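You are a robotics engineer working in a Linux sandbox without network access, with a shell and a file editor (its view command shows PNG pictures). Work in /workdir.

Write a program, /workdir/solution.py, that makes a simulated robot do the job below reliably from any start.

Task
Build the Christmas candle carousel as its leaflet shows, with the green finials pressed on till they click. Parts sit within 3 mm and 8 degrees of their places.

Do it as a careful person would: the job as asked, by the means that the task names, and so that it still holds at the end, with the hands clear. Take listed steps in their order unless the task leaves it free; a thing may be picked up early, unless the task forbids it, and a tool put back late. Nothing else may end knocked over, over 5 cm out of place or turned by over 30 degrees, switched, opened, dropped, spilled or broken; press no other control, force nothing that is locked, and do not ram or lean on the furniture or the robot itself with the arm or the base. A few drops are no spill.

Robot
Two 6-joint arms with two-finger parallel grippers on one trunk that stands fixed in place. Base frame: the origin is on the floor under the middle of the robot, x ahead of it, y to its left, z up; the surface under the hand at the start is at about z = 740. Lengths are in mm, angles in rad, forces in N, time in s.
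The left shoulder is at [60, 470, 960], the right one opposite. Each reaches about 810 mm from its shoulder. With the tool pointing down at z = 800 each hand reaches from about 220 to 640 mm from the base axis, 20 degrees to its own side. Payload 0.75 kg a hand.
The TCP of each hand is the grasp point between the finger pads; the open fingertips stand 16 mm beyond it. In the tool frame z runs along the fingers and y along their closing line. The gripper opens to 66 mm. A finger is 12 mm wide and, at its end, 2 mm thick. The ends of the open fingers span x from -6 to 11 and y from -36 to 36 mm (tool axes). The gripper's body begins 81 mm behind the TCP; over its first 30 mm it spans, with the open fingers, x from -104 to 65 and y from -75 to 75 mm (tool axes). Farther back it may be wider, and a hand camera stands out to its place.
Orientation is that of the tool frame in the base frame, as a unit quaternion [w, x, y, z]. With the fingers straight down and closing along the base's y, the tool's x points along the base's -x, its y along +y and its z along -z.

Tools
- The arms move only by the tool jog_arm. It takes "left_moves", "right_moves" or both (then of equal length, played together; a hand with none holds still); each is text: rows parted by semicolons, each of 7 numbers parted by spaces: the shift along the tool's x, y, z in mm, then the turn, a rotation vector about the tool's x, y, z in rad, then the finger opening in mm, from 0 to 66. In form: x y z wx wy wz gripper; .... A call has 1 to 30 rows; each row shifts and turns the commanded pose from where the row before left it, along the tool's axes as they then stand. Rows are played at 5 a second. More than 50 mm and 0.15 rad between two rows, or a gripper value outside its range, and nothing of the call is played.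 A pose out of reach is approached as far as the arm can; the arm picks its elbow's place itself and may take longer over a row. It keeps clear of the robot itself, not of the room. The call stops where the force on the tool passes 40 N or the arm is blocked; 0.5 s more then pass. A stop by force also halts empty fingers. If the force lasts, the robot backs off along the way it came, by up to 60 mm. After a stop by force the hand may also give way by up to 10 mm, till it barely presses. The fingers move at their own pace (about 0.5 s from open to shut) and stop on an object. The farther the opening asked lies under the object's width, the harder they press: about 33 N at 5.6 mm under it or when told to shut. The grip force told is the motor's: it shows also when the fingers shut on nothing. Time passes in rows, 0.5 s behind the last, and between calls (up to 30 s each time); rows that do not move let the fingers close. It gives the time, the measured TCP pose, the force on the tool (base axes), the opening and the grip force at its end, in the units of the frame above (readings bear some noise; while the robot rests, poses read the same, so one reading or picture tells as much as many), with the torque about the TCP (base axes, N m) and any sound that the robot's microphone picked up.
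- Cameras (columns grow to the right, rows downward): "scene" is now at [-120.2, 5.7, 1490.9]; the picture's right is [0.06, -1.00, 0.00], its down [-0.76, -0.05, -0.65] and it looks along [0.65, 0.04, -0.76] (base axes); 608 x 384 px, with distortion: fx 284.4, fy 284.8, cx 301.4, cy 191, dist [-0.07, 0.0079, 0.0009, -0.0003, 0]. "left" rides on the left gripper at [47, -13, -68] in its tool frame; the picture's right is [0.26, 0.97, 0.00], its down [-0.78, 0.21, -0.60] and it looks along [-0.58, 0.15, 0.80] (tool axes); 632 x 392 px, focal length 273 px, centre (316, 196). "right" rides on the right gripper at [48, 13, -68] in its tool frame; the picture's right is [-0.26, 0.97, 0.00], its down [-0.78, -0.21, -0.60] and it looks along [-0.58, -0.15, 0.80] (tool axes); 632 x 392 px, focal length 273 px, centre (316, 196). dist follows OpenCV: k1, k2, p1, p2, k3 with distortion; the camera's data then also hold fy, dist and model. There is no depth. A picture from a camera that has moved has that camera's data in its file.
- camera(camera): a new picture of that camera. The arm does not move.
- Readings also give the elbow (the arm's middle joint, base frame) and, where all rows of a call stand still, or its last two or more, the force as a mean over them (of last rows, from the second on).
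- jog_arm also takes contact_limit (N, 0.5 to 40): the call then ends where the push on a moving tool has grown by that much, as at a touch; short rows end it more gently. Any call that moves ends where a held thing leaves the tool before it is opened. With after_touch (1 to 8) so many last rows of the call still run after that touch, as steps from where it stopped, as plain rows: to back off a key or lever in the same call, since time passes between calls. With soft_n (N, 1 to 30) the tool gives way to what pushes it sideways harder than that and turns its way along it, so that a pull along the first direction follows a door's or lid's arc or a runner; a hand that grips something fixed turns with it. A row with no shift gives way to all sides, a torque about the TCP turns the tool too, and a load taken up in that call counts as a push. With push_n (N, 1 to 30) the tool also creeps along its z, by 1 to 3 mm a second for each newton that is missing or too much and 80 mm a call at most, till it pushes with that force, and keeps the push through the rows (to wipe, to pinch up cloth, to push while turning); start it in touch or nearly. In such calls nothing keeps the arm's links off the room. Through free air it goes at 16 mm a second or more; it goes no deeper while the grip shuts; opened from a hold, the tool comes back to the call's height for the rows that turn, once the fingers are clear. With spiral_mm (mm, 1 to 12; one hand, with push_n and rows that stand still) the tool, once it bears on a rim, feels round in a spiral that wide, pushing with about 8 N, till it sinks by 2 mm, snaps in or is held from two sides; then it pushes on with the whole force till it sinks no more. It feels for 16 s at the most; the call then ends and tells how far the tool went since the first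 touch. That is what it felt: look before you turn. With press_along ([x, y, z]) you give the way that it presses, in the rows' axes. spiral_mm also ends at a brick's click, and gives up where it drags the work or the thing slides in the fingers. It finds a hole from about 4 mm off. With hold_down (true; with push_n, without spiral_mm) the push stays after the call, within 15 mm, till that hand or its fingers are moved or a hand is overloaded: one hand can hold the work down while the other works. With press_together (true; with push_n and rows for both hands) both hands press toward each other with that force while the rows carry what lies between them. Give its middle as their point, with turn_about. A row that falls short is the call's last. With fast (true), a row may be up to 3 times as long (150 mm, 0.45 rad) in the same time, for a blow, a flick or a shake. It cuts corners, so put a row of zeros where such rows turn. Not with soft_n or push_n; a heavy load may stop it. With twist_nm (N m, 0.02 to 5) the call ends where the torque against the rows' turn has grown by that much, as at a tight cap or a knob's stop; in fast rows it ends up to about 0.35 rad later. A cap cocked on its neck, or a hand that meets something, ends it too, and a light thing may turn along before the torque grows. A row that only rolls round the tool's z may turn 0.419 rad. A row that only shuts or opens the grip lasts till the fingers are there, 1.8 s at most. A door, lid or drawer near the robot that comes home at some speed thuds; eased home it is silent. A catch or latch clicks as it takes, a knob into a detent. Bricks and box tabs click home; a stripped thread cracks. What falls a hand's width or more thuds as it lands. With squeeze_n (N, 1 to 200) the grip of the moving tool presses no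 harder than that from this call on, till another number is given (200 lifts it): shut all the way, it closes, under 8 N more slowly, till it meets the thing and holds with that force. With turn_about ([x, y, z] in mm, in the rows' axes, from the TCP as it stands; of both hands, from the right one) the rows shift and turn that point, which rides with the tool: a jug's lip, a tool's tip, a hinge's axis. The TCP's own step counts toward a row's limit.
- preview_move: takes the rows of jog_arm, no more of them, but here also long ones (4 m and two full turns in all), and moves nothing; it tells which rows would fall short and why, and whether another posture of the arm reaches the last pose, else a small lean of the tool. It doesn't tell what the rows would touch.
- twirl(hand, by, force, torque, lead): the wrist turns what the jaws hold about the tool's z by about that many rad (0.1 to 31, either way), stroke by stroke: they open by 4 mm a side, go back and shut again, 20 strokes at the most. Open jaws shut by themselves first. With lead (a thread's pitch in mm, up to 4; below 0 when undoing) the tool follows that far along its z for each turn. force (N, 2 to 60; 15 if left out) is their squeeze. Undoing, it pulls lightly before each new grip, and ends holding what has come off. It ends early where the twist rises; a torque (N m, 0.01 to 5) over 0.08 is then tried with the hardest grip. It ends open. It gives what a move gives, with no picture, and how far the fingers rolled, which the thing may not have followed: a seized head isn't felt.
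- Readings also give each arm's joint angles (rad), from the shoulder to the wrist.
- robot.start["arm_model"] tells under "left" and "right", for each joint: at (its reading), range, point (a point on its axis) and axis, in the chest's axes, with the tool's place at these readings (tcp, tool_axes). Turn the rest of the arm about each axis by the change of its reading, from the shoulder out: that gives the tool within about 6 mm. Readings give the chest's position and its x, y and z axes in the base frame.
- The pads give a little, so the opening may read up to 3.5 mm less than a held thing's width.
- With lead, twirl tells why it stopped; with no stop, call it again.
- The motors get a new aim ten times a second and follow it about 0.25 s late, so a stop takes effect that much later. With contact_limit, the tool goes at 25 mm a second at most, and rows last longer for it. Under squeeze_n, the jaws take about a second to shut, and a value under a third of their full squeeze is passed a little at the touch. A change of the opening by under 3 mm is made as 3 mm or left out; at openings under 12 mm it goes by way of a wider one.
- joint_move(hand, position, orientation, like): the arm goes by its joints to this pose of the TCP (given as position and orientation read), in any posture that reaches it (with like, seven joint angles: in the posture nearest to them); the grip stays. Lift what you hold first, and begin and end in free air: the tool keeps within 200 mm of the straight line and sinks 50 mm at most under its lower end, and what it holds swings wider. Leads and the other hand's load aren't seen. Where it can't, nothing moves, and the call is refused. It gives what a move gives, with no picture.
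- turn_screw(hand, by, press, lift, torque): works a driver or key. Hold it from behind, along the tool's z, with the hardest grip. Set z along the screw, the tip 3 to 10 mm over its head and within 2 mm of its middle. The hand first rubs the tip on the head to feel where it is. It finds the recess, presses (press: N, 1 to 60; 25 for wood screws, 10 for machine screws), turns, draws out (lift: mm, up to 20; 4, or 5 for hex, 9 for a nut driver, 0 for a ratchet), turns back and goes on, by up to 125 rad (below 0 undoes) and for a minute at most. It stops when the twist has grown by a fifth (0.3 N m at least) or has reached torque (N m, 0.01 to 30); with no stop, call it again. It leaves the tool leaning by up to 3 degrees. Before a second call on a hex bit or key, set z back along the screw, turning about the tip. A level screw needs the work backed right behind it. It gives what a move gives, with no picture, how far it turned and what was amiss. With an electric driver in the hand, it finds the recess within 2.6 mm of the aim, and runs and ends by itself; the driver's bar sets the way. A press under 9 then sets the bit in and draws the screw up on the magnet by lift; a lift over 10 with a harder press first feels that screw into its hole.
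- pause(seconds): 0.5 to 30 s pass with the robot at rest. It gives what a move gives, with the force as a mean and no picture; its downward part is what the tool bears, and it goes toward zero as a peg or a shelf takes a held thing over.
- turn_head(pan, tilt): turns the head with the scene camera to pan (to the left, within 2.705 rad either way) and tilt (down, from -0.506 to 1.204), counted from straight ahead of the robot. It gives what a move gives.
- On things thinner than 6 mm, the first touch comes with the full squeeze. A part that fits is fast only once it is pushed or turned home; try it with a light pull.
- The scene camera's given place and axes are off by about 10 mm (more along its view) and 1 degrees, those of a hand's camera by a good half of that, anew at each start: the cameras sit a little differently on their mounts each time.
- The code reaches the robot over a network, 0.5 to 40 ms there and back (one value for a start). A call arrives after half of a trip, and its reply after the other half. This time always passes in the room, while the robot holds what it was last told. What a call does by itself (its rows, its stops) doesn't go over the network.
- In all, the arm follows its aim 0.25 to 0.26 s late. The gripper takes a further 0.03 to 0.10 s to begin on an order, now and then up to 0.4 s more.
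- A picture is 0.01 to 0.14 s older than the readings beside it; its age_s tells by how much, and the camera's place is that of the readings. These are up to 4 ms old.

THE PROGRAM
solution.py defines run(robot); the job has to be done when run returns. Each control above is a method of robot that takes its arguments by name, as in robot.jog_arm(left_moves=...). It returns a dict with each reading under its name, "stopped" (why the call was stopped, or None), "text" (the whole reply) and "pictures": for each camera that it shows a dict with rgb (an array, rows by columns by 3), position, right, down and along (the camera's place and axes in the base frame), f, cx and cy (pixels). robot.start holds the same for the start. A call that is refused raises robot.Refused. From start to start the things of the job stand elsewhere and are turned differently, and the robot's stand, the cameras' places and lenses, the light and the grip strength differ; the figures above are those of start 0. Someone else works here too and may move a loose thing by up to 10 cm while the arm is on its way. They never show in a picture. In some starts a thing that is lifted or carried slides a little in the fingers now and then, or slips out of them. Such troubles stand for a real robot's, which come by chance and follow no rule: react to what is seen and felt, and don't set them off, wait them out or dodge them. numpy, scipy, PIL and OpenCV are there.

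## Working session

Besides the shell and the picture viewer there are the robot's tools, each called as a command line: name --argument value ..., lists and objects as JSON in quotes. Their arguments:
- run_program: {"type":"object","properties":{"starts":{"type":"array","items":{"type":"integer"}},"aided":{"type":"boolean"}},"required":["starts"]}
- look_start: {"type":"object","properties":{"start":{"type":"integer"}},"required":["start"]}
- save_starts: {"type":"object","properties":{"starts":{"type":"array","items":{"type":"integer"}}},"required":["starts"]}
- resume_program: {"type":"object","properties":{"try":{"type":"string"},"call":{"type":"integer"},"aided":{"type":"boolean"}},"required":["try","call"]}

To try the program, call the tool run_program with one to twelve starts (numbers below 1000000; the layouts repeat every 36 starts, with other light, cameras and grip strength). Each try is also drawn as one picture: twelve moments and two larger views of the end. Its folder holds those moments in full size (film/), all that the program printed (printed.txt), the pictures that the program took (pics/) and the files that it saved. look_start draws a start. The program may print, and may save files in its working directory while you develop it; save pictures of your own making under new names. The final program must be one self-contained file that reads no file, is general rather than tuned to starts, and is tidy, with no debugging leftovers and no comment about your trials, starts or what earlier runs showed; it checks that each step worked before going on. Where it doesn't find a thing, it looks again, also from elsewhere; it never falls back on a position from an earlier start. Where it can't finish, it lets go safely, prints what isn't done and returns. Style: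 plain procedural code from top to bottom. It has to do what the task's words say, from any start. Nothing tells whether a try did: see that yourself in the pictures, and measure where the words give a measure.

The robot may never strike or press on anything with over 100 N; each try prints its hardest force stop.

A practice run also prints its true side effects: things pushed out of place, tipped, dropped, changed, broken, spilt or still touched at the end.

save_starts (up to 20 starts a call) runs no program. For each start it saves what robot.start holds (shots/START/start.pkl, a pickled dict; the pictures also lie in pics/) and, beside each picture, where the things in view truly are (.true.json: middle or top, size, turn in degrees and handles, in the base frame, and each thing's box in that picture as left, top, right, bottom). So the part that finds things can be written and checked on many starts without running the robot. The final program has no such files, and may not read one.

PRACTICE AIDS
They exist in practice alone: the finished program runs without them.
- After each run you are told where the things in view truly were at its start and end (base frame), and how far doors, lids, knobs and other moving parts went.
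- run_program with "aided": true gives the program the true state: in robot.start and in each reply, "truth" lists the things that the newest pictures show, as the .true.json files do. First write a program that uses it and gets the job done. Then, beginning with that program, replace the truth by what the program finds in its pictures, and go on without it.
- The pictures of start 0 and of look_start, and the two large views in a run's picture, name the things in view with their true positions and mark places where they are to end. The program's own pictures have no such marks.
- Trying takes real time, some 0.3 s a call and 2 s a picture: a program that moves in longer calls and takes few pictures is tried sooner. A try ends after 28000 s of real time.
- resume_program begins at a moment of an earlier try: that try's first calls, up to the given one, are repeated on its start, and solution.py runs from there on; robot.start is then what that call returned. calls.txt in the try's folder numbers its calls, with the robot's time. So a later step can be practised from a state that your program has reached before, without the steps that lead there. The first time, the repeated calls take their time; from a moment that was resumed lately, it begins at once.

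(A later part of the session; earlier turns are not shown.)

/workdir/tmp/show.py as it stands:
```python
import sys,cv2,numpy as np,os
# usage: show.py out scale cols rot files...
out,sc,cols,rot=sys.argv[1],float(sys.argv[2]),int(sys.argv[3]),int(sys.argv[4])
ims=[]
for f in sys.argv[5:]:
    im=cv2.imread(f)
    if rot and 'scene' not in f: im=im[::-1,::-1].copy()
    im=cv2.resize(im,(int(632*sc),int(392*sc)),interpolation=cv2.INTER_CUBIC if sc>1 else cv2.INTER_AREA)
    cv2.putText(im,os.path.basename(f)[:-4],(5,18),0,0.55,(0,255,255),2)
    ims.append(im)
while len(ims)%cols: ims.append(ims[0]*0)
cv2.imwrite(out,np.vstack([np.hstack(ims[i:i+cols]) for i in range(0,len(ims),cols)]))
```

View /workdir/runs/033_start242/film.png

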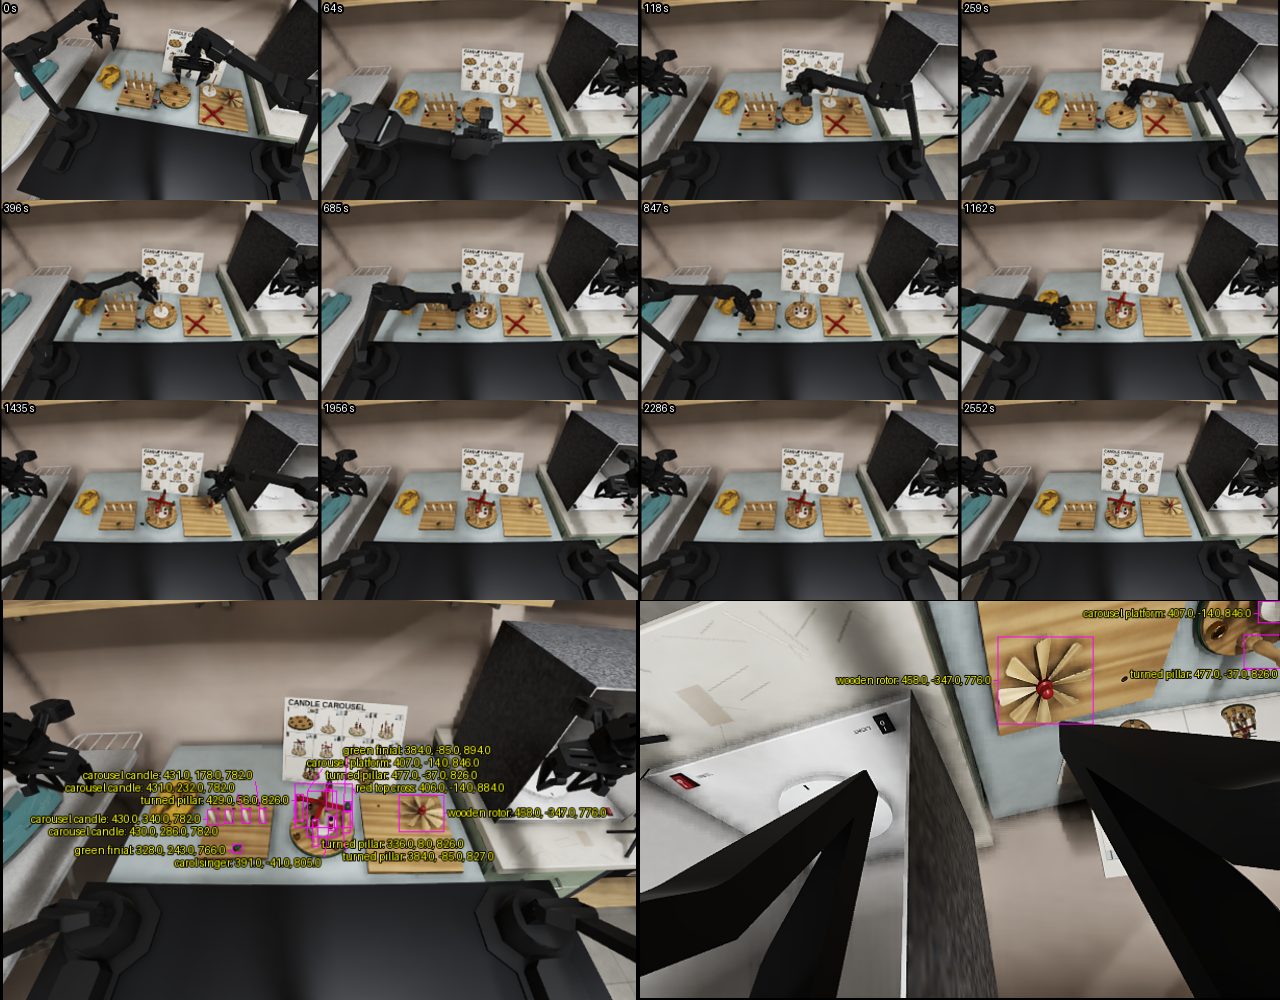

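```bash
cd /workdir && cat src/i_calibrate.py; X='settle\|approach\|measure' W=200 ./lg 33_242 | head -40; cat dev/show.py; ls runs/033_start242 runs/033_start242/pics | head -20
```

```text
# ---------------------------------------------------------------- calibrating the arms

def find_layout(robot):
    """Finds the base and the boards with the head's camera."""
    SURROUNDINGS[:] = [node(shift([560, 0, TABLE_TOP]), slab(400, 900, -40, 0, PALE)),
                       node(shift([0, 0, TABLE_TOP]), slab(175, 560, 0, 160))]
    SURROUNDINGS.extend(node(shift(arm['shoulder']), slab(60, 60, -80, 45)) for arm in ARMS)
    SURROUNDINGS.append(node(shift([560, 0, TABLE_TOP]), slab(130, 600, 0, 180)))
    for arm in ARMS:
        park(arm)
    for pan, tilt in ((0, 0.85), (0.2, 0.75), (-0.2, 0.95)):
        hear(robot.turn_head(pan=pan, tilt=tilt))
        view = look_from_head(robot)
        THINGS.clear()
        for kind in ('board', 'base', 'rack'):
            unused = dict(view, free=view['free'] & ~covered_by(view, THINGS, 0))
            for score, T in guesses(unused, kind, (470, 60), (280, 640))[:1]:
                if score > 0.2:
                    THINGS.append(make_thing(kind, T))
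                    fit([view], THINGS[-1:], [loosely(THINGS[-1], 10, 0.1, 0.001, 0.1)], backdrop(), (3, 3, 2))
        if len(THINGS) == 3:
            return view
    raise Trouble('the base and the boards are not to be seen')


def find_mount(arm):
    """Finds where the camera sits on the hand from how it sees the fingers; tells whether they were clear."""
    view = look(arm, masked=False)
    tool = view['parent']
    shifts = grid(np.arange(-10, 11, 1.5), np.arange(-10, 11, 1.5), np.arange(-26, 27, 2))
    edges, colours = likeness(view, tool, [], -shifts @ world(view)[:3, :3].T)
    view['T'] = view['T'] @ shift(shifts[np.argmax(edges * colours)])
    fit([view], [tool], [(view, [5, 5, 5, 0.006, 0.006, 0.006])], reaches=(8, 6, 4, 3, 2, 2))
    dbg('mount', arm['name'], between(arm['mount'], view['T']) * [1, 1, 1, 1e3, 1e3, 1e3], tool['share'])
    dbg_draw('fingers', [view], [tool])
    if tool['share'] > 0.3:
        arm.update(mount=view['T'], tint=table_tint(view))
    return tool['share'] > 0.3


def take_fix(arm, view):
    """Notes where the tool stands to the base, as this view shows it."""
    base, tool = the('base'), view['parent']
    T = seek(view, base, 56, 24, (-0.08, 0, 0.08)) if len(arm['fixes']) < 4 else seek(view, base, 20, 8)
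    tool['T'] = base['T'] @ inverse(T) @ tool['T']
    for reaches in ((12, 10, 8, 6), (6, 4, 3, 2, 2)):
        spread = fit([view], [base], [(tool, [20, 20, 20, 0.08, 0.08, 0.08])], backdrop(), reaches)
    dbg(base['share'] < 0.65 and ('fix', arm['name'], base['share'], between(tool_at(arm, arm['q']), tool['T'])))
    dbg_draw('fix', [view], [base])
    if base['share'] > 0.55:
        spread = spread + np.diag(np.square([0.25, 0.25, 0.25, 0.001, 0.001, 0.001]))
        arm['fixes'].append((arm['q'], inverse(base['T']) @ tool['T'], inverse(np.linalg.cholesky(spread))))


def solve_fixes():
    """Finds the arms' errors and the place of the base that best explain all fixes; returns the worst misfit."""
    base = the('base')
    start = base['T']
    own_spread = [0.02, 0.012, 0.012, 0.06, 0.04, 0.05, 1.2, 1, 1.5, 0.008, 0.008, 0.001, 3, 3, 3, 0.007, 0.007, 0.001]
    spread = np.r_[own_spread, own_spread, 30, 30, 0.1]

    def misses(x):
        values = x * spread
        base['T'] = start @ shift([values[36], values[37], 0]) @ rz(values[38])
        found = [x]
        for arm, (offsets, flange, footing) in zip(ARMS, values[:36].reshape(2, 3, 6)):
            arm.update(offsets=offsets, flange=twist(flange),
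                       footing=shift(arm['shoulder']) @ twist(footing) @ shift(-arm['shoulder']))
            if arm['fixes']:
                q, seen, weight = map(np.array, zip(*arm['fixes']))
                found.append((weight @ between(base['T'] @ seen, tool_at(arm, q))[..., None]).ravel())
        return np.concatenate(found)

    return np.abs(misses(least_squares(misses, np.zeros(39), loss='soft_l1', f_scale=2.5, max_nfev=25).x)).max()


def calibrate(arm):
    """Looks at the base in postures that differ as much as may be."""
    middle = heart(the('base'))
    q = outlooks(arm, middle, (190, 250, 320, 390), (-0.5, 0, 0.5))[1]
    q = q[(strain(arm, q, steering=False) < 1) & (np.abs(q[:, 3]) < 1.7) & (np.abs(q[:, 5]) < 2.3)]
    q = q[room(arm, q, 66, obstacles(), None, 14) > 11]
    taken, mounted = [], False
    goal = viewpoint(arm, middle, (250, 300, 350), 0.9, heading(middle - arm['shoulder']))
    while len(arm['fixes']) < 12 and len(taken) < 17:
        taken.append(goal)
        if route(arm, goal):
            travel(arm, goal)
            grip(arm, 66)
            mounted = mounted or find_mount(arm)
            if mounted:
                take_fix(arm, look(arm))
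                solve_fixes()
        novelty = length((q[:, None] - taken) * [2, 2, 1.5, 1, 1, 0.7]).min(1)
        goal = q[np.argmin(np.abs(novelty - 1.2 * (len(arm['fixes']) + 0.3)))]
    misfit = solve_fixes()
    dbg('offsets', arm['name'], len(taken), misfit, arm['offsets'] * 1e3, the('base')['T'][:3, 3])
    if len(arm['fixes']) < 9 or misfit > 6:
        raise Trouble('the %s arm could not be calibrated' % arm['name'])


def survey(robot):
    """Calibrates the arms and finds all things."""
    ARMS[:] = [make_arm(robot, 'left', 1), make_arm(robot, 'right', -1)]
    hear(robot.pause(seconds=0.5))
    head = find_layout(robot)
    base, rack, board = the('base'), the('rack'), the('board')
    middle = shift(base['T'][:3, 3])
    back_wall = node(middle @ shift([150, 0, 0]) @ ry(0.4) @ shift([100, 0, 0]), slab(100, 900, 0, 400))
    unseen = [node(middle @ shift([0, 450, 0]), slab(320, 340, 0, 140)),
              node(middle @ shift([0, -450, 0]), slab(320, 330, 0, 180))]
    beside_table = [node(shift(board['T'][:3, 3] + [300, -425, 0]), slab(300, 200, 0, 600)),
                    node(middle @ shift([0, -700, 0]), slab(500, 200, 0, 110)),
                    node(middle @ shift([0, 860, 0]), slab(500, 200, 0, 280))]
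    SURROUNDINGS[-1:] = beside_table + [back_wall] + unseen
    for arm in ARMS:
        calibrate(arm)
        park(arm)
    base['home'] = node(base['T'])
    for item in (head, rack, board, *beside_table):
        item['T'] = shift(base['T'][:3, 3]) @ inverse(middle) @ item['T']
    right = [look_at(ARMS[1], heart(board) + [x, y, 0], (250, 290, 330), slope, azimuth)
             for x, y, slope, azimuth in ((0, 0, 0.85, 0), (-30, 0, 1.4, 0.5), (40, 0, 0.9, 1.3))]
    park(ARMS[1])
    left = [look_at(ARMS[0], heart(rack) + [x, y, 0], (240, 280, 320), slope, azimuth)
            for x, y, slope, azimuth in ((0, 0, 0.8, 0), (-80, 0, 1.4, 0), (70, -70, 1.4, 0), (110, 0, 0.9, -1.4),
                                         (60, 170, 1.5, 0), (90, 190, 0.4, 0), (90, 230, 0.9, 1.2))]
    dbg_save('surveyed')
    if not (track(left, rack, 45, (-0.04, 0, 0.04)) and track(right, board, 45, (-0.04, 0, 0.04))):
        raise Trouble('the boards are not to be seen from the hands')
    fit([head], flat_things(), [(head, [20, 20, 20, 0.03, 0.03, 0.03])], backdrop(), (8, 6, 4, 3, 2))
    THINGS.append(make_thing('leaflet', shift(base['T'][:3, 3] + [185, -40, 0]) @ ry(0.56)))
    del SURROUNDINGS[-2:]
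    if track([head], the('leaflet'), 140, np.arange(-0.16, 0.17, 0.04)):
        SURROUNDINGS.pop()
    stock_rack(left)
    fit(left, [rack] + every('pillar') + every('candle'), [loosely(rack, 3, 0.5, 0.002, 0.03)], backdrop(), (4, 3, 2))
    for part in every('pillar') + every('candle'):
        part['sure'] = refine(left, part) > 0.5
        dbg('stock', part['kind'], part['T'][:3, 3], support(best_views(left, part, 5), part))
    find_cloth(left + [head])
    hunt(('platform', 'cross', 'rotor'), heart(board), right)
    with suppress(Trouble):
        hunt(('singer', 'finial'), heart(rack), left)
[c8 v1] mount left [-6.69 6.98 7.46 -16.1 -4.21 1.77] 0.27
[c11 v2] mount left [-6.32 6.92 7.73 -17.17 -7.7 0.54] 0.30
[c14 v3] mount left [1.41 6.92 15.83 -21.94 -14.22 -2.35] 0.53
[c60 v15] offsets left 14 4.59 [-0.01 0.51 -9.94 38.85 54.49 100.6] [433.73 16.04 740.]
[c65 v16] mount right [-0.39 3.43 -0.97 1.8 -0.15 -5.38] 0.52
[c105 v28] offsets right 12 4.58 [2.11 -1.57 3.47 30.43 -10.86 6.21] [431.46 14.88 740.]
[c144 v38] SAVE surveyed
[c144 v38] track rack [(0.79), (0.79)] [399.17 260.11 757.31] by [0.02 -0.31 -0.69]
[c144 v38] track board [(0.87), (0.87)] [398.03 -284.06 757.26] by [3.36 1.55 -0.75]
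[c144 v38] track leaflet [(0.9)] [683.18 -78.4 866.67] by [-12.23 -42.08 -0.38]
[c144 v38] stock pillar [81.11 -80.85 6.1] 0.89
[c144 v38] stock pillar [80.88 -26.96 6.16] 0.84
[c144 v38] stock pillar [81.14 26.91 6.23] 0.85
[c144 v38] stock pillar [80.94 81.12 6.13] 0.88
[c144 v38] stock candle [26.69 -80.69 6.19] 0.72
[c144 v38] stock candle [26.8 -27.16 6.17] 0.72
[c144 v38] stock candle [26.96 26.93 6.21] 0.72
[c144 v38] stock candle [26.99 81.25 5.81] 0.89
[c144 v38] cloth 91 (array([404., 448., 750.]), array([596., 576., 840.]))
[c144 v38] spot platform [493. -204. 804.] 0.00 0.93
[c144 v38] spot cross [323. -223. 768.] 0.00 0.85
[c144 v38] spot rotor [458. -342. 778.] 0.00 0.90
[c144 v38] spot singer [358. 183. 773.] 1.00 0.84
[c144 v38] spot singer [385. 333. 771.] 0.00 0.84
[c144 v38] spot singer [359. 132. 748.] 90.00 0.79
[c144 v38] spot finial [453. 141. 750.] 56.00 0.60
[c144 v38] spot finial [318. 273. 766.] 94.00 0.78
[c144 v38] spot finial [258. 356. 748.] 99.00 0.63
[c148 v39] spot finial [317. 127. 749.] 94.00 0.69
[c148 v39] SAVE found
[c148 v39] SAVE s0
[c148 v39] base off [34.59 9.96 -0. -0. 0. -0.46]
[c148 v39] hold cup left at [431. 104. 758.] lean 0 grasp 4 alpha 0 bent 1 open 36.40 cost 0.40
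[c148 v39] hold cup left at [431. 104. 758.] lean 0 grasp 4 alpha 0 bent 1 open 36.40 cost 0.40
[c162 v41] drag miss [1.39 -3.71 -0.54 0.01 0. -0.] 19.80
[c163 v41] drag miss [0.76 -2.65 -0.64 0. 0. 0.] 19.80
[c164 v41] drag miss [-0. -1.57 -0.63 0. -0. 0.01] 19.80
[c173 v43] track base [(0.9), (0.9)] [398.78 -11.22 756.91] by [-6.09 -1.5 0.05]
[c173 v43] base off [-6.34 1.47 -0.09 -0. -0. -0.1]
[c173 v43] hold cup right at [431. -94. 758.] lean 0 grasp 4 alpha 0 bent 1 open 36.40 cost 0.40
# show.py run scale cols view ids...   (scale>5: crop round the first thing; suffix r = raw)
from common import *
D=load(sys.argv[1]);sc=float(sys.argv[2]);ims=[];labels=[]
for a in sys.argv[4:]:
    i=int(a.rstrip('r'));dr=[d for d in D['draws'] if any(k==i for k,_ in d['views'])]
    if dr:
        d=dr[-1];v=getview(i,dict(d['views'])[i])
        if d['tag']=='fingers': v['free'][:]=True
        mk=lambda L:[node(T,SHAPES[k] if k else v['parent']['shape']) for k,T in L]
        th=mk(d['things']);box=None;s=sc
        if sc>5:
            c=apply(inverse(world(v))@th[0]['T'],th[0]['shape']['middle']);r=(th[0]['shape']['reach']+15)*v['f']/max(c[2],50);c=project(v,c);s=sc/(2*r);box=(c[0]-r,c[1]-r,2*r+1e-6,2*r+1e-6)
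        ims.append(draw(v,[] if a[-1]=='r' else th,mk(d['scene']),s,box));labels.append(f"{i} {d['tag']}")
    else:
        v=getview(i);ims.append(draw(v,[],[],sc) if sc<5 else draw(v,[],[],sc/392,(120,0,392.001,392.001)));labels.append(str(i))
ims=[cv2.resize(m,ims[0].shape[1::-1]) for m in ims]
mosaic(ims,int(sys.argv[3]),'/workdir/tmp/a.png',labels)
runs/033_start242:
calls.txt
film
film.png
log.pkl
log.txt
pics
printed.txt
solution.py

runs/033_start242/pics:
000_left.json
000_left.png
000_right.json
000_right.png
000_scene.json
000_scene.png
006_scene.json
006_scene.png
010_left.json
```

```bash
cd /workdir && grep -B9 "gripped 0.00" runs/033_start242/log.txt | sed 's/np.float64//g;s/  */ /g' | grep -v "plan\|route\|explored" | cut -c1-170 | head -70
```

```text
[c471 v123] track finial [(0.89), (0.89)] [314.06 125.63 747.2 ] by [-2.45 -1.16 -1.5 ]
[c471 v123] examine finial [314.06 125.61 747.17] 96.02 0.89 moved [-2.71 -0.9 -1.93]
[c471 v123] hold finial left at [450. 148. 748.] lean 97 grasp 46 alpha 83 bent 1 open 21.60 cost 4.16
[c471 v123] hold finial left at [352. 204. 768.] lean 99 grasp 46 alpha 83 bent 1 open 32.60 cost 1.32
[c477 v124] approach finial 0.78 [-0.23 -0.15 -0.44 -0.01 0. 0. ]
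[c478 v124] settle [-0.65 -0.26 -0.05]
[c480 v125] approach finial 0.78 [-1.22 -0.05 -0.59 -0. -0. 0. ]
[c481 v125] settle [-0.99 1.08 -1.69]
[c482 v125] settle [-0.55 -0.21 0.12]
[c483 v125] gripped 0.00 16.60 [11.29 -1.91 19.97]
--
[c515 v133] examine finial [459.93 141.76 746.87] 96.70 0.82 moved [ 6.09 2.34 -1.29]
[c515 v133] rescue finial [460. 142. 747.] [2.02 inf inf 1.69 1.71 2.26 inf]
[c515 v133] hold lump left at [461. 140. 748.] lean 0 grasp 19 alpha 0 bent 1 open 34.00 cost 1.20
[c515 v133] hold lump left at [352. 204. 767.] lean 0 grasp 19 alpha 0 bent 1 open 34.00 cost 0.49
[c521 v134] approach finial 0.81 [-0.2 -0.07 -0.51 -0.01 -0.01 0. ]
[c522 v134] settle [-0.03 0.49 -0.93]
[c524 v135] approach finial 0.81 [-0.36 -0.13 -0.33 -0.02 -0.02 0. ]
[c525 v135] settle [-0.67 0.92 0.12]
[c526 v135] settle [-0.37 -0.23 -0.03]
[c527 v135] gripped 0.00 34.00 [-9.97 6.48 17.87]
--
[c560 v143] examine finial [459.74 141.15 747.4 ] 97.76 0.75 moved [-0.11 -0.86 -0.76]
[c560 v143] hold finial left at [459. 151. 749.] lean 98 grasp 46 alpha 83 bent 1 open 25.60 cost 2.95
[c560 v143] hold finial left at [352. 204. 768.] lean 99 grasp 46 alpha 83 bent 1 open 32.60 cost 1.32
[c566 v144] approach finial 0.77 [-0.26 0.15 -0.47 -0.01 0.02 -0. ]
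[c567 v144] settle [ 0.38 -0.48 0.48]
[c569 v145] approach finial 0.74 [-1.3 -0.14 -0.59 -0.01 0.02 0. ]
[c570 v145] settle [-0.36 1.27 -1.13]
[c571 v145] settle [ 2.77 -2.09 2.98]
[c572 v145] settle [ 0.48 -1.2 0.58]
[c573 v145] gripped 0.00 16.60 [10.98 -1.77 17.16]
--
[c605 v153] track finial [(0.79), (0.79)] [460.77 142.52 747.74] by [ 1.17 1.02 -0.98]
[c605 v153] examine finial [460.77 142.53 747.74] 95.68 0.80 moved [ 1. 0.93 -0.42]
[c605 v153] hold finial left at [460. 152. 749.] lean 96 grasp 25 alpha 75 bent 1 open 21.60 cost 3.64
[c605 v153] hold finial left at [364. 324. 768.] lean 99 grasp 25 alpha 75 bent 1 open 32.60 cost 1.52
[c611 v154] approach finial 0.81 [-0.22 0.44 0.34 -0.01 -0. -0. ]
[c612 v154] settle [ 0.35 0.13 -0.34]
[c614 v155] approach finial 0.81 [-0.62 0.07 0.67 -0.02 -0.01 -0. ]
[c615 v155] settle [-0.1 1.01 -1.02]
[c616 v155] settle [ 0.31 -0.2 1.43]
[c617 v155] gripped 0.00 16.60 [-5.38 2.66 20.12]
--
[c850 v225] SAVE s14
[c850 v225] hold finial left at [346. 207. 767.] lean 98 grasp 27 alpha 60 bent 1 open 32.60 cost 1.47
[c850 v225] hold finial left at [473. -31. 880.] lean 0 grasp 27 alpha 60 bent 1 open 32.60 cost 1.66
[c856 v226] approach finial 0.77 [-0.06 0.05 0.49 0.01 0. 0. ]
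[c857 v226] settle [-0.2 0.4 -1.74]
[c859 v227] approach finial 0.79 [-0.41 0.17 0.92 0. 0.01 0. ]
[c860 v227] settle [-0.79 0.98 -0.76]
[c861 v227] settle [ 0.29 -0.79 0.39]
[c862 v227] gripped 0.00 16.60 [-3.71 -0.08 15.4 ]
--
[c900 v237] hold finial left at [473. -31. 880.] lean 0 grasp 42 alpha 52 bent 1 open 32.60 cost 1.58
[c906 v238] approach finial 0.84 [-0.18 0.21 0.8 -0. -0. -0. ]
[c907 v238] settle [-0.25 1.38 -0.66]
[c908 v238] settle [-0.12 0.48 -0.04]
[c910 v239] approach finial 0.86 [-0.32 0.15 0.75 -0. -0.01 0. ]
[c911 v239] settle [-0.59 0.89 -0.78]
[c912 v239] settle [-0.68 0.08 -0.19]
[c913 v239] gripped 0.00 16.60 [ 7.7 -1.51 18.67]
--
[c1119 v286] hold finial left at [424. 62. 880.] lean 0 grasp 26 alpha 67 bent 1 open 32.60 cost 1.22
[c1123 v287] approach finial 0.86 [-0.14 -0.18 0.43 0. -0. -0. ]
[c1124 v287] settle [ 1. -0.91 1.04]
[c1125 v287] settle [ 0.58 0.99 -0.2 ]
[c1126 v287] settle [-0.15 0.91 -0.86]
[c1128 v288] approach finial 0.89 [-0.61 -0.2 0.83 0. -0.01 -0. ]
[c1129 v288] settle [ 1.61 -1.65 0.5 ]
```

```bash
cd /workdir/dev && export OMP_NUM_THREADS=1 && python3 show.py 33_242 1.1 2 1 1r 3 3r 2r 16; cd ..; grep -h "mount" runs/0{29,30,31,33}_*/log.txt | sed 's/  */ /g;s/\[ /[/g' | cut -d' ' -f3- | awk '{print}' | sort -k9 | cut -c7-70 | paste - - | head -60
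```

```text
left [-6.69 6.98 7.46 -16.1 -4.21 1.77] 0.27	right [6.31 4.15 8.95 -6.06 -2.88 0.38] 0.29
left [-6.32 6.92 7.73 -17.17 -7.7 0.54] 0.30	right [6.57 3.46 9.52 -11.95 -5.55 3.76] 0.41
left [0.95 5.62 -1.08 -1.04 -0.96 6.71] 0.45	left [-1.49 0.82 -0.47 -1.44 5.85 5.05] 0.46
left [-5.72 -3.13 0.53 -10.07 3.87 2.62] 0.49	right [-0.97 1.69 -10.03 -3.27 -4.58 0.41] 0.49
left [-0.48 2.35 -1.38 -3.17 2.89 3.68] 0.50	left [7.05 6.71 -7.26 -2.13 -0.04 6.68] 0.50
right [-2.34 3.99 -7.74 5.19 -1.13 -13.42] 0.50	right [-2.39 3.93 -7.64 5.02 -0.6 -13.34] 0.50
right [0.17 0.08 -4.96 -4.24 -5.38 -2.12] 0.50	right [0.82 -2.98 -2.29 0.54 -6.02 4.06] 0.50
right [2.63 6.3 9.12 -1.55 -11.7 7.02] 0.50	left [-0.46 0.72 0.38 1.69 2.07 7.44] 0.51
left [-6.08 4.03 5.09 -8.76 2.54 -5.27] 0.51	left [1.07 1.86 -9.83 -10.99 6.02 10.53] 0.51
right [-0.86 1.65 -9.94 -3.62 -5.45 0.22] 0.51	right [-1.13 0.66 6.95 4.45 0.99 -5.14] 0.51
left [1.58 0.37 -3.23 -3.67 -0.24 -0.76] 0.52	right [-0.39 3.43 -0.97 1.8 -0.15 -5.38] 0.52
right [-2.37 3.91 -7.62 4.97 -0.76 -13.13] 0.52	right [2.83 -2.3 5.08 -3.6 -2.83 -5.73] 0.52
left [-2. -0.96 3.01 -0.18 4.69 4.39] 0.53	left [1.41 6.92 15.83 -21.94 -14.22 -2.35] 0.53
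left [2.98 0.52 8.72 0.39 3.83 -1.38] 0.53	left [3.58 1.57 -3.6 -7.39 0.44 1.16] 0.53
right [-0.57 -1.96 -0.26 5.49 -5.82 -4.36] 0.53	right [-0.9 1.57 -9.88 -4.14 -4.99 0.68] 0.53
right [1.95 -4.41 7.74 -7.4 -7.93 -2.22] 0.53	right [4.37 0.38 -8.07 3.76 -3.62 -7.04] 0.53
left [-0.39 3.68 -7.66 0.18 -1.95 3.03] 0.54	left [-1.64 4.33 -2.97 -3.28 3.55 -1.15] 0.54
left [0.03 5.76 3.2 -2.81 6.18 -4.85] 0.54	left [3.16 5.59 -8.5 1.83 1.15 -2.94] 0.54
right [3.22 7.39 -2.04 -5.66 -10.89 -2.68] 0.54	right [8.98 1.86 5.91 -20.41 2.08 8.22] 0.54
left [-0.81 3.36 -3.14 -9.58 3.88 1.23] 0.55	left [-1.24 -0.29 4.27 -9.28 4.03 7.93] 0.55
left [-3.87 3.41 -0.08 -6.73 0.85 -4.72] 0.55	left [3.1 -4.16 -6.66 -5.95 3.88 -3.66] 0.55
left [3.1 -4.19 -6.63 -6.11 3.91 -3.69] 0.55	left [3.1 -4.19 -6.64 -6.15 3.85 -3.72] 0.55
left [3.79 2.09 6.37 1.72 -4.12 11.24] 0.55	right [-1.9 -2.38 6.71 1.14 6.13 -7.62] 0.55
right [-2.31 6.09 -1.69 -4.6 -2.11 -12.12] 0.55	right [-2.54 0.17 5.75 -6.75 -1.35 4.74] 0.55
right [2.75 4.48 5.37 -13.06 -8.87 8.88] 0.55	right [4.58 -0.9 -6.94 -0.64 -4.56 0.31] 0.55
left [-0.81 -1. -8.08 -1.96 -0.18 -1.96] 0.56	right [0.33 0.81 1.01 -0.9 -5.92 -6.82] 0.56
right [4.38 6.37 1.12 -6.65 2.93 7.62] 0.56	left [-4.18 0.4 4.02 -8.39 3.59 3.25] 0.57
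left [0.71 -0.22 16.25 -15.79 0.8 2.33] 0.57	right [-1.51 -3.23 3.87 -12.5 -4.22 -6.86] 0.57
right [-1.71 4.19 0.45 2.97 0.47 0.62] 0.57	right [-3.4 -6.69 -1.28 -1.24 -7.98 5.51] 0.57
right [-5.22 3.87 -1.92 -6.11 -7.22 -4.41] 0.57	right [1.57 3.45 9.13 -11.16 -1.95 -9.73] 0.57
right [3.39 5.64 14.73 -5.28 -4.27 0.36] 0.57	right [3.62 2.81 7.01 -8.52 2.67 6.41] 0.57
right [6.23 6.07 -0.22 -9.03 -5.86 -5.26] 0.57	left [-2.16 6.16 11.25 -1.84 3.24 -3.67] 0.58
left [-4.4 -0.64 -8.56 -5.41 0.63 14.68] 0.58	left [0.31 1.49 4.71 -2.72 10.23 7.34] 0.58
left [4.01 -1.05 0.19 -3.74 7.56 -3.41] 0.58	right [-1.17 5.85 3.12 -6.37 -3.47 1.57] 0.58
right [3.96 -4.88 -0.81 9.1 -1.25 8.59] 0.58	right [6.89 3.85 0.79 -17.7 -6.34 12.91] 0.58
left [-1.3 4.4 11.56 -8.81 10.7 -1.76] 0.59	left [2.6 1.53 -0.22 -3.18 3.97 4.82] 0.59
left [3.99 -1.04 0.22 -3.48 7.76 -3.37] 0.59	right [-5.67 2.7 -1.54 -1.55 -5.13 11.72] 0.59
left [-3.15 3.76 7.42 -13.92 12.05 -5.48] 0.60	left [0.34 3.66 6.03 2.01 6.31 -3.44] 0.60
left [0.55 6.06 2.03 -8.24 -1.23 8.82] 0.60	left [4.05 -1.04 0.25 -3.36 7.18 -3.43] 0.60
right [-1.83 4.23 4.68 -12.14 -3.69 -5.58] 0.60	left [1.31 -6.38 -3.85 -6.76 3.23 -5.54] 0.61
right [-1.45 4.21 2.04 -13.83 1.53 -0.12] 0.61	right [6.16 4.43 3.8 -2.98 -11.78 7.01] 0.61
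left [-5.7 4.79 -2.45 2.73 4.88 -2.43] 0.62	left [3.63 4.33 9.52 -10.97 -2.52 -2.27] 0.62
right [-4. 1.42 -12.21 -4.42 -1.5 -6.84] 0.62	left [-8.28 3.51 -11.2 -2.31 3.04 6.74] 0.63
right [-0.01 5.31 -6.1 -0.55 -3.89 -3.44] 0.63	right [-1.07 -1.05 -0.44 -6.52 -6.44 -2.17] 0.63
right [5.48 2.21 -0.88 -7.5 -2.46 -0.32] 0.63	left [-0.38 4.41 -1.65 -8.54 -3.55 11.03] 0.64
left [1.26 1.54 18.57 -11.53 7.7 -6.55] 0.64	left [2.45 4.13 0.23 2.01 -1.45 15.26] 0.65
right [6.63 -0.2 0.79 -8.06 0.35 -10.18] 0.65	right [-1. -1.88 -12.38 2.33 -3.32 -10.22] 0.66
right [0.09 4.5 4.17 -8.74 -2.86 1.03] 0.66	right [-8.15 6.96 4.07 0.92 -6.3 0.98] 0.67
left [-0.76 2.51 8.98 6.31 -1.13 -3.37] 0.68	left [-0.27 -6.84 6.59 -3.05 6.51 5.6 ] 0.56
left [2.05 4.93 -5.3 -2.4 -2.47 8.7 ] 0.58	left [2.75 0.53 -6.96 -4.8 3.03 2. ] 0.58
right [-0.83 3.79 -7.42 -2.51 -4.64 0.3 ] 0.59	right [3.55 7.89 11.03 -18.46 0.21 1. ] 0.61
left [-2.39 -7.28 2.1 -6.01 3.87 -3.4 ] 0.62	
```

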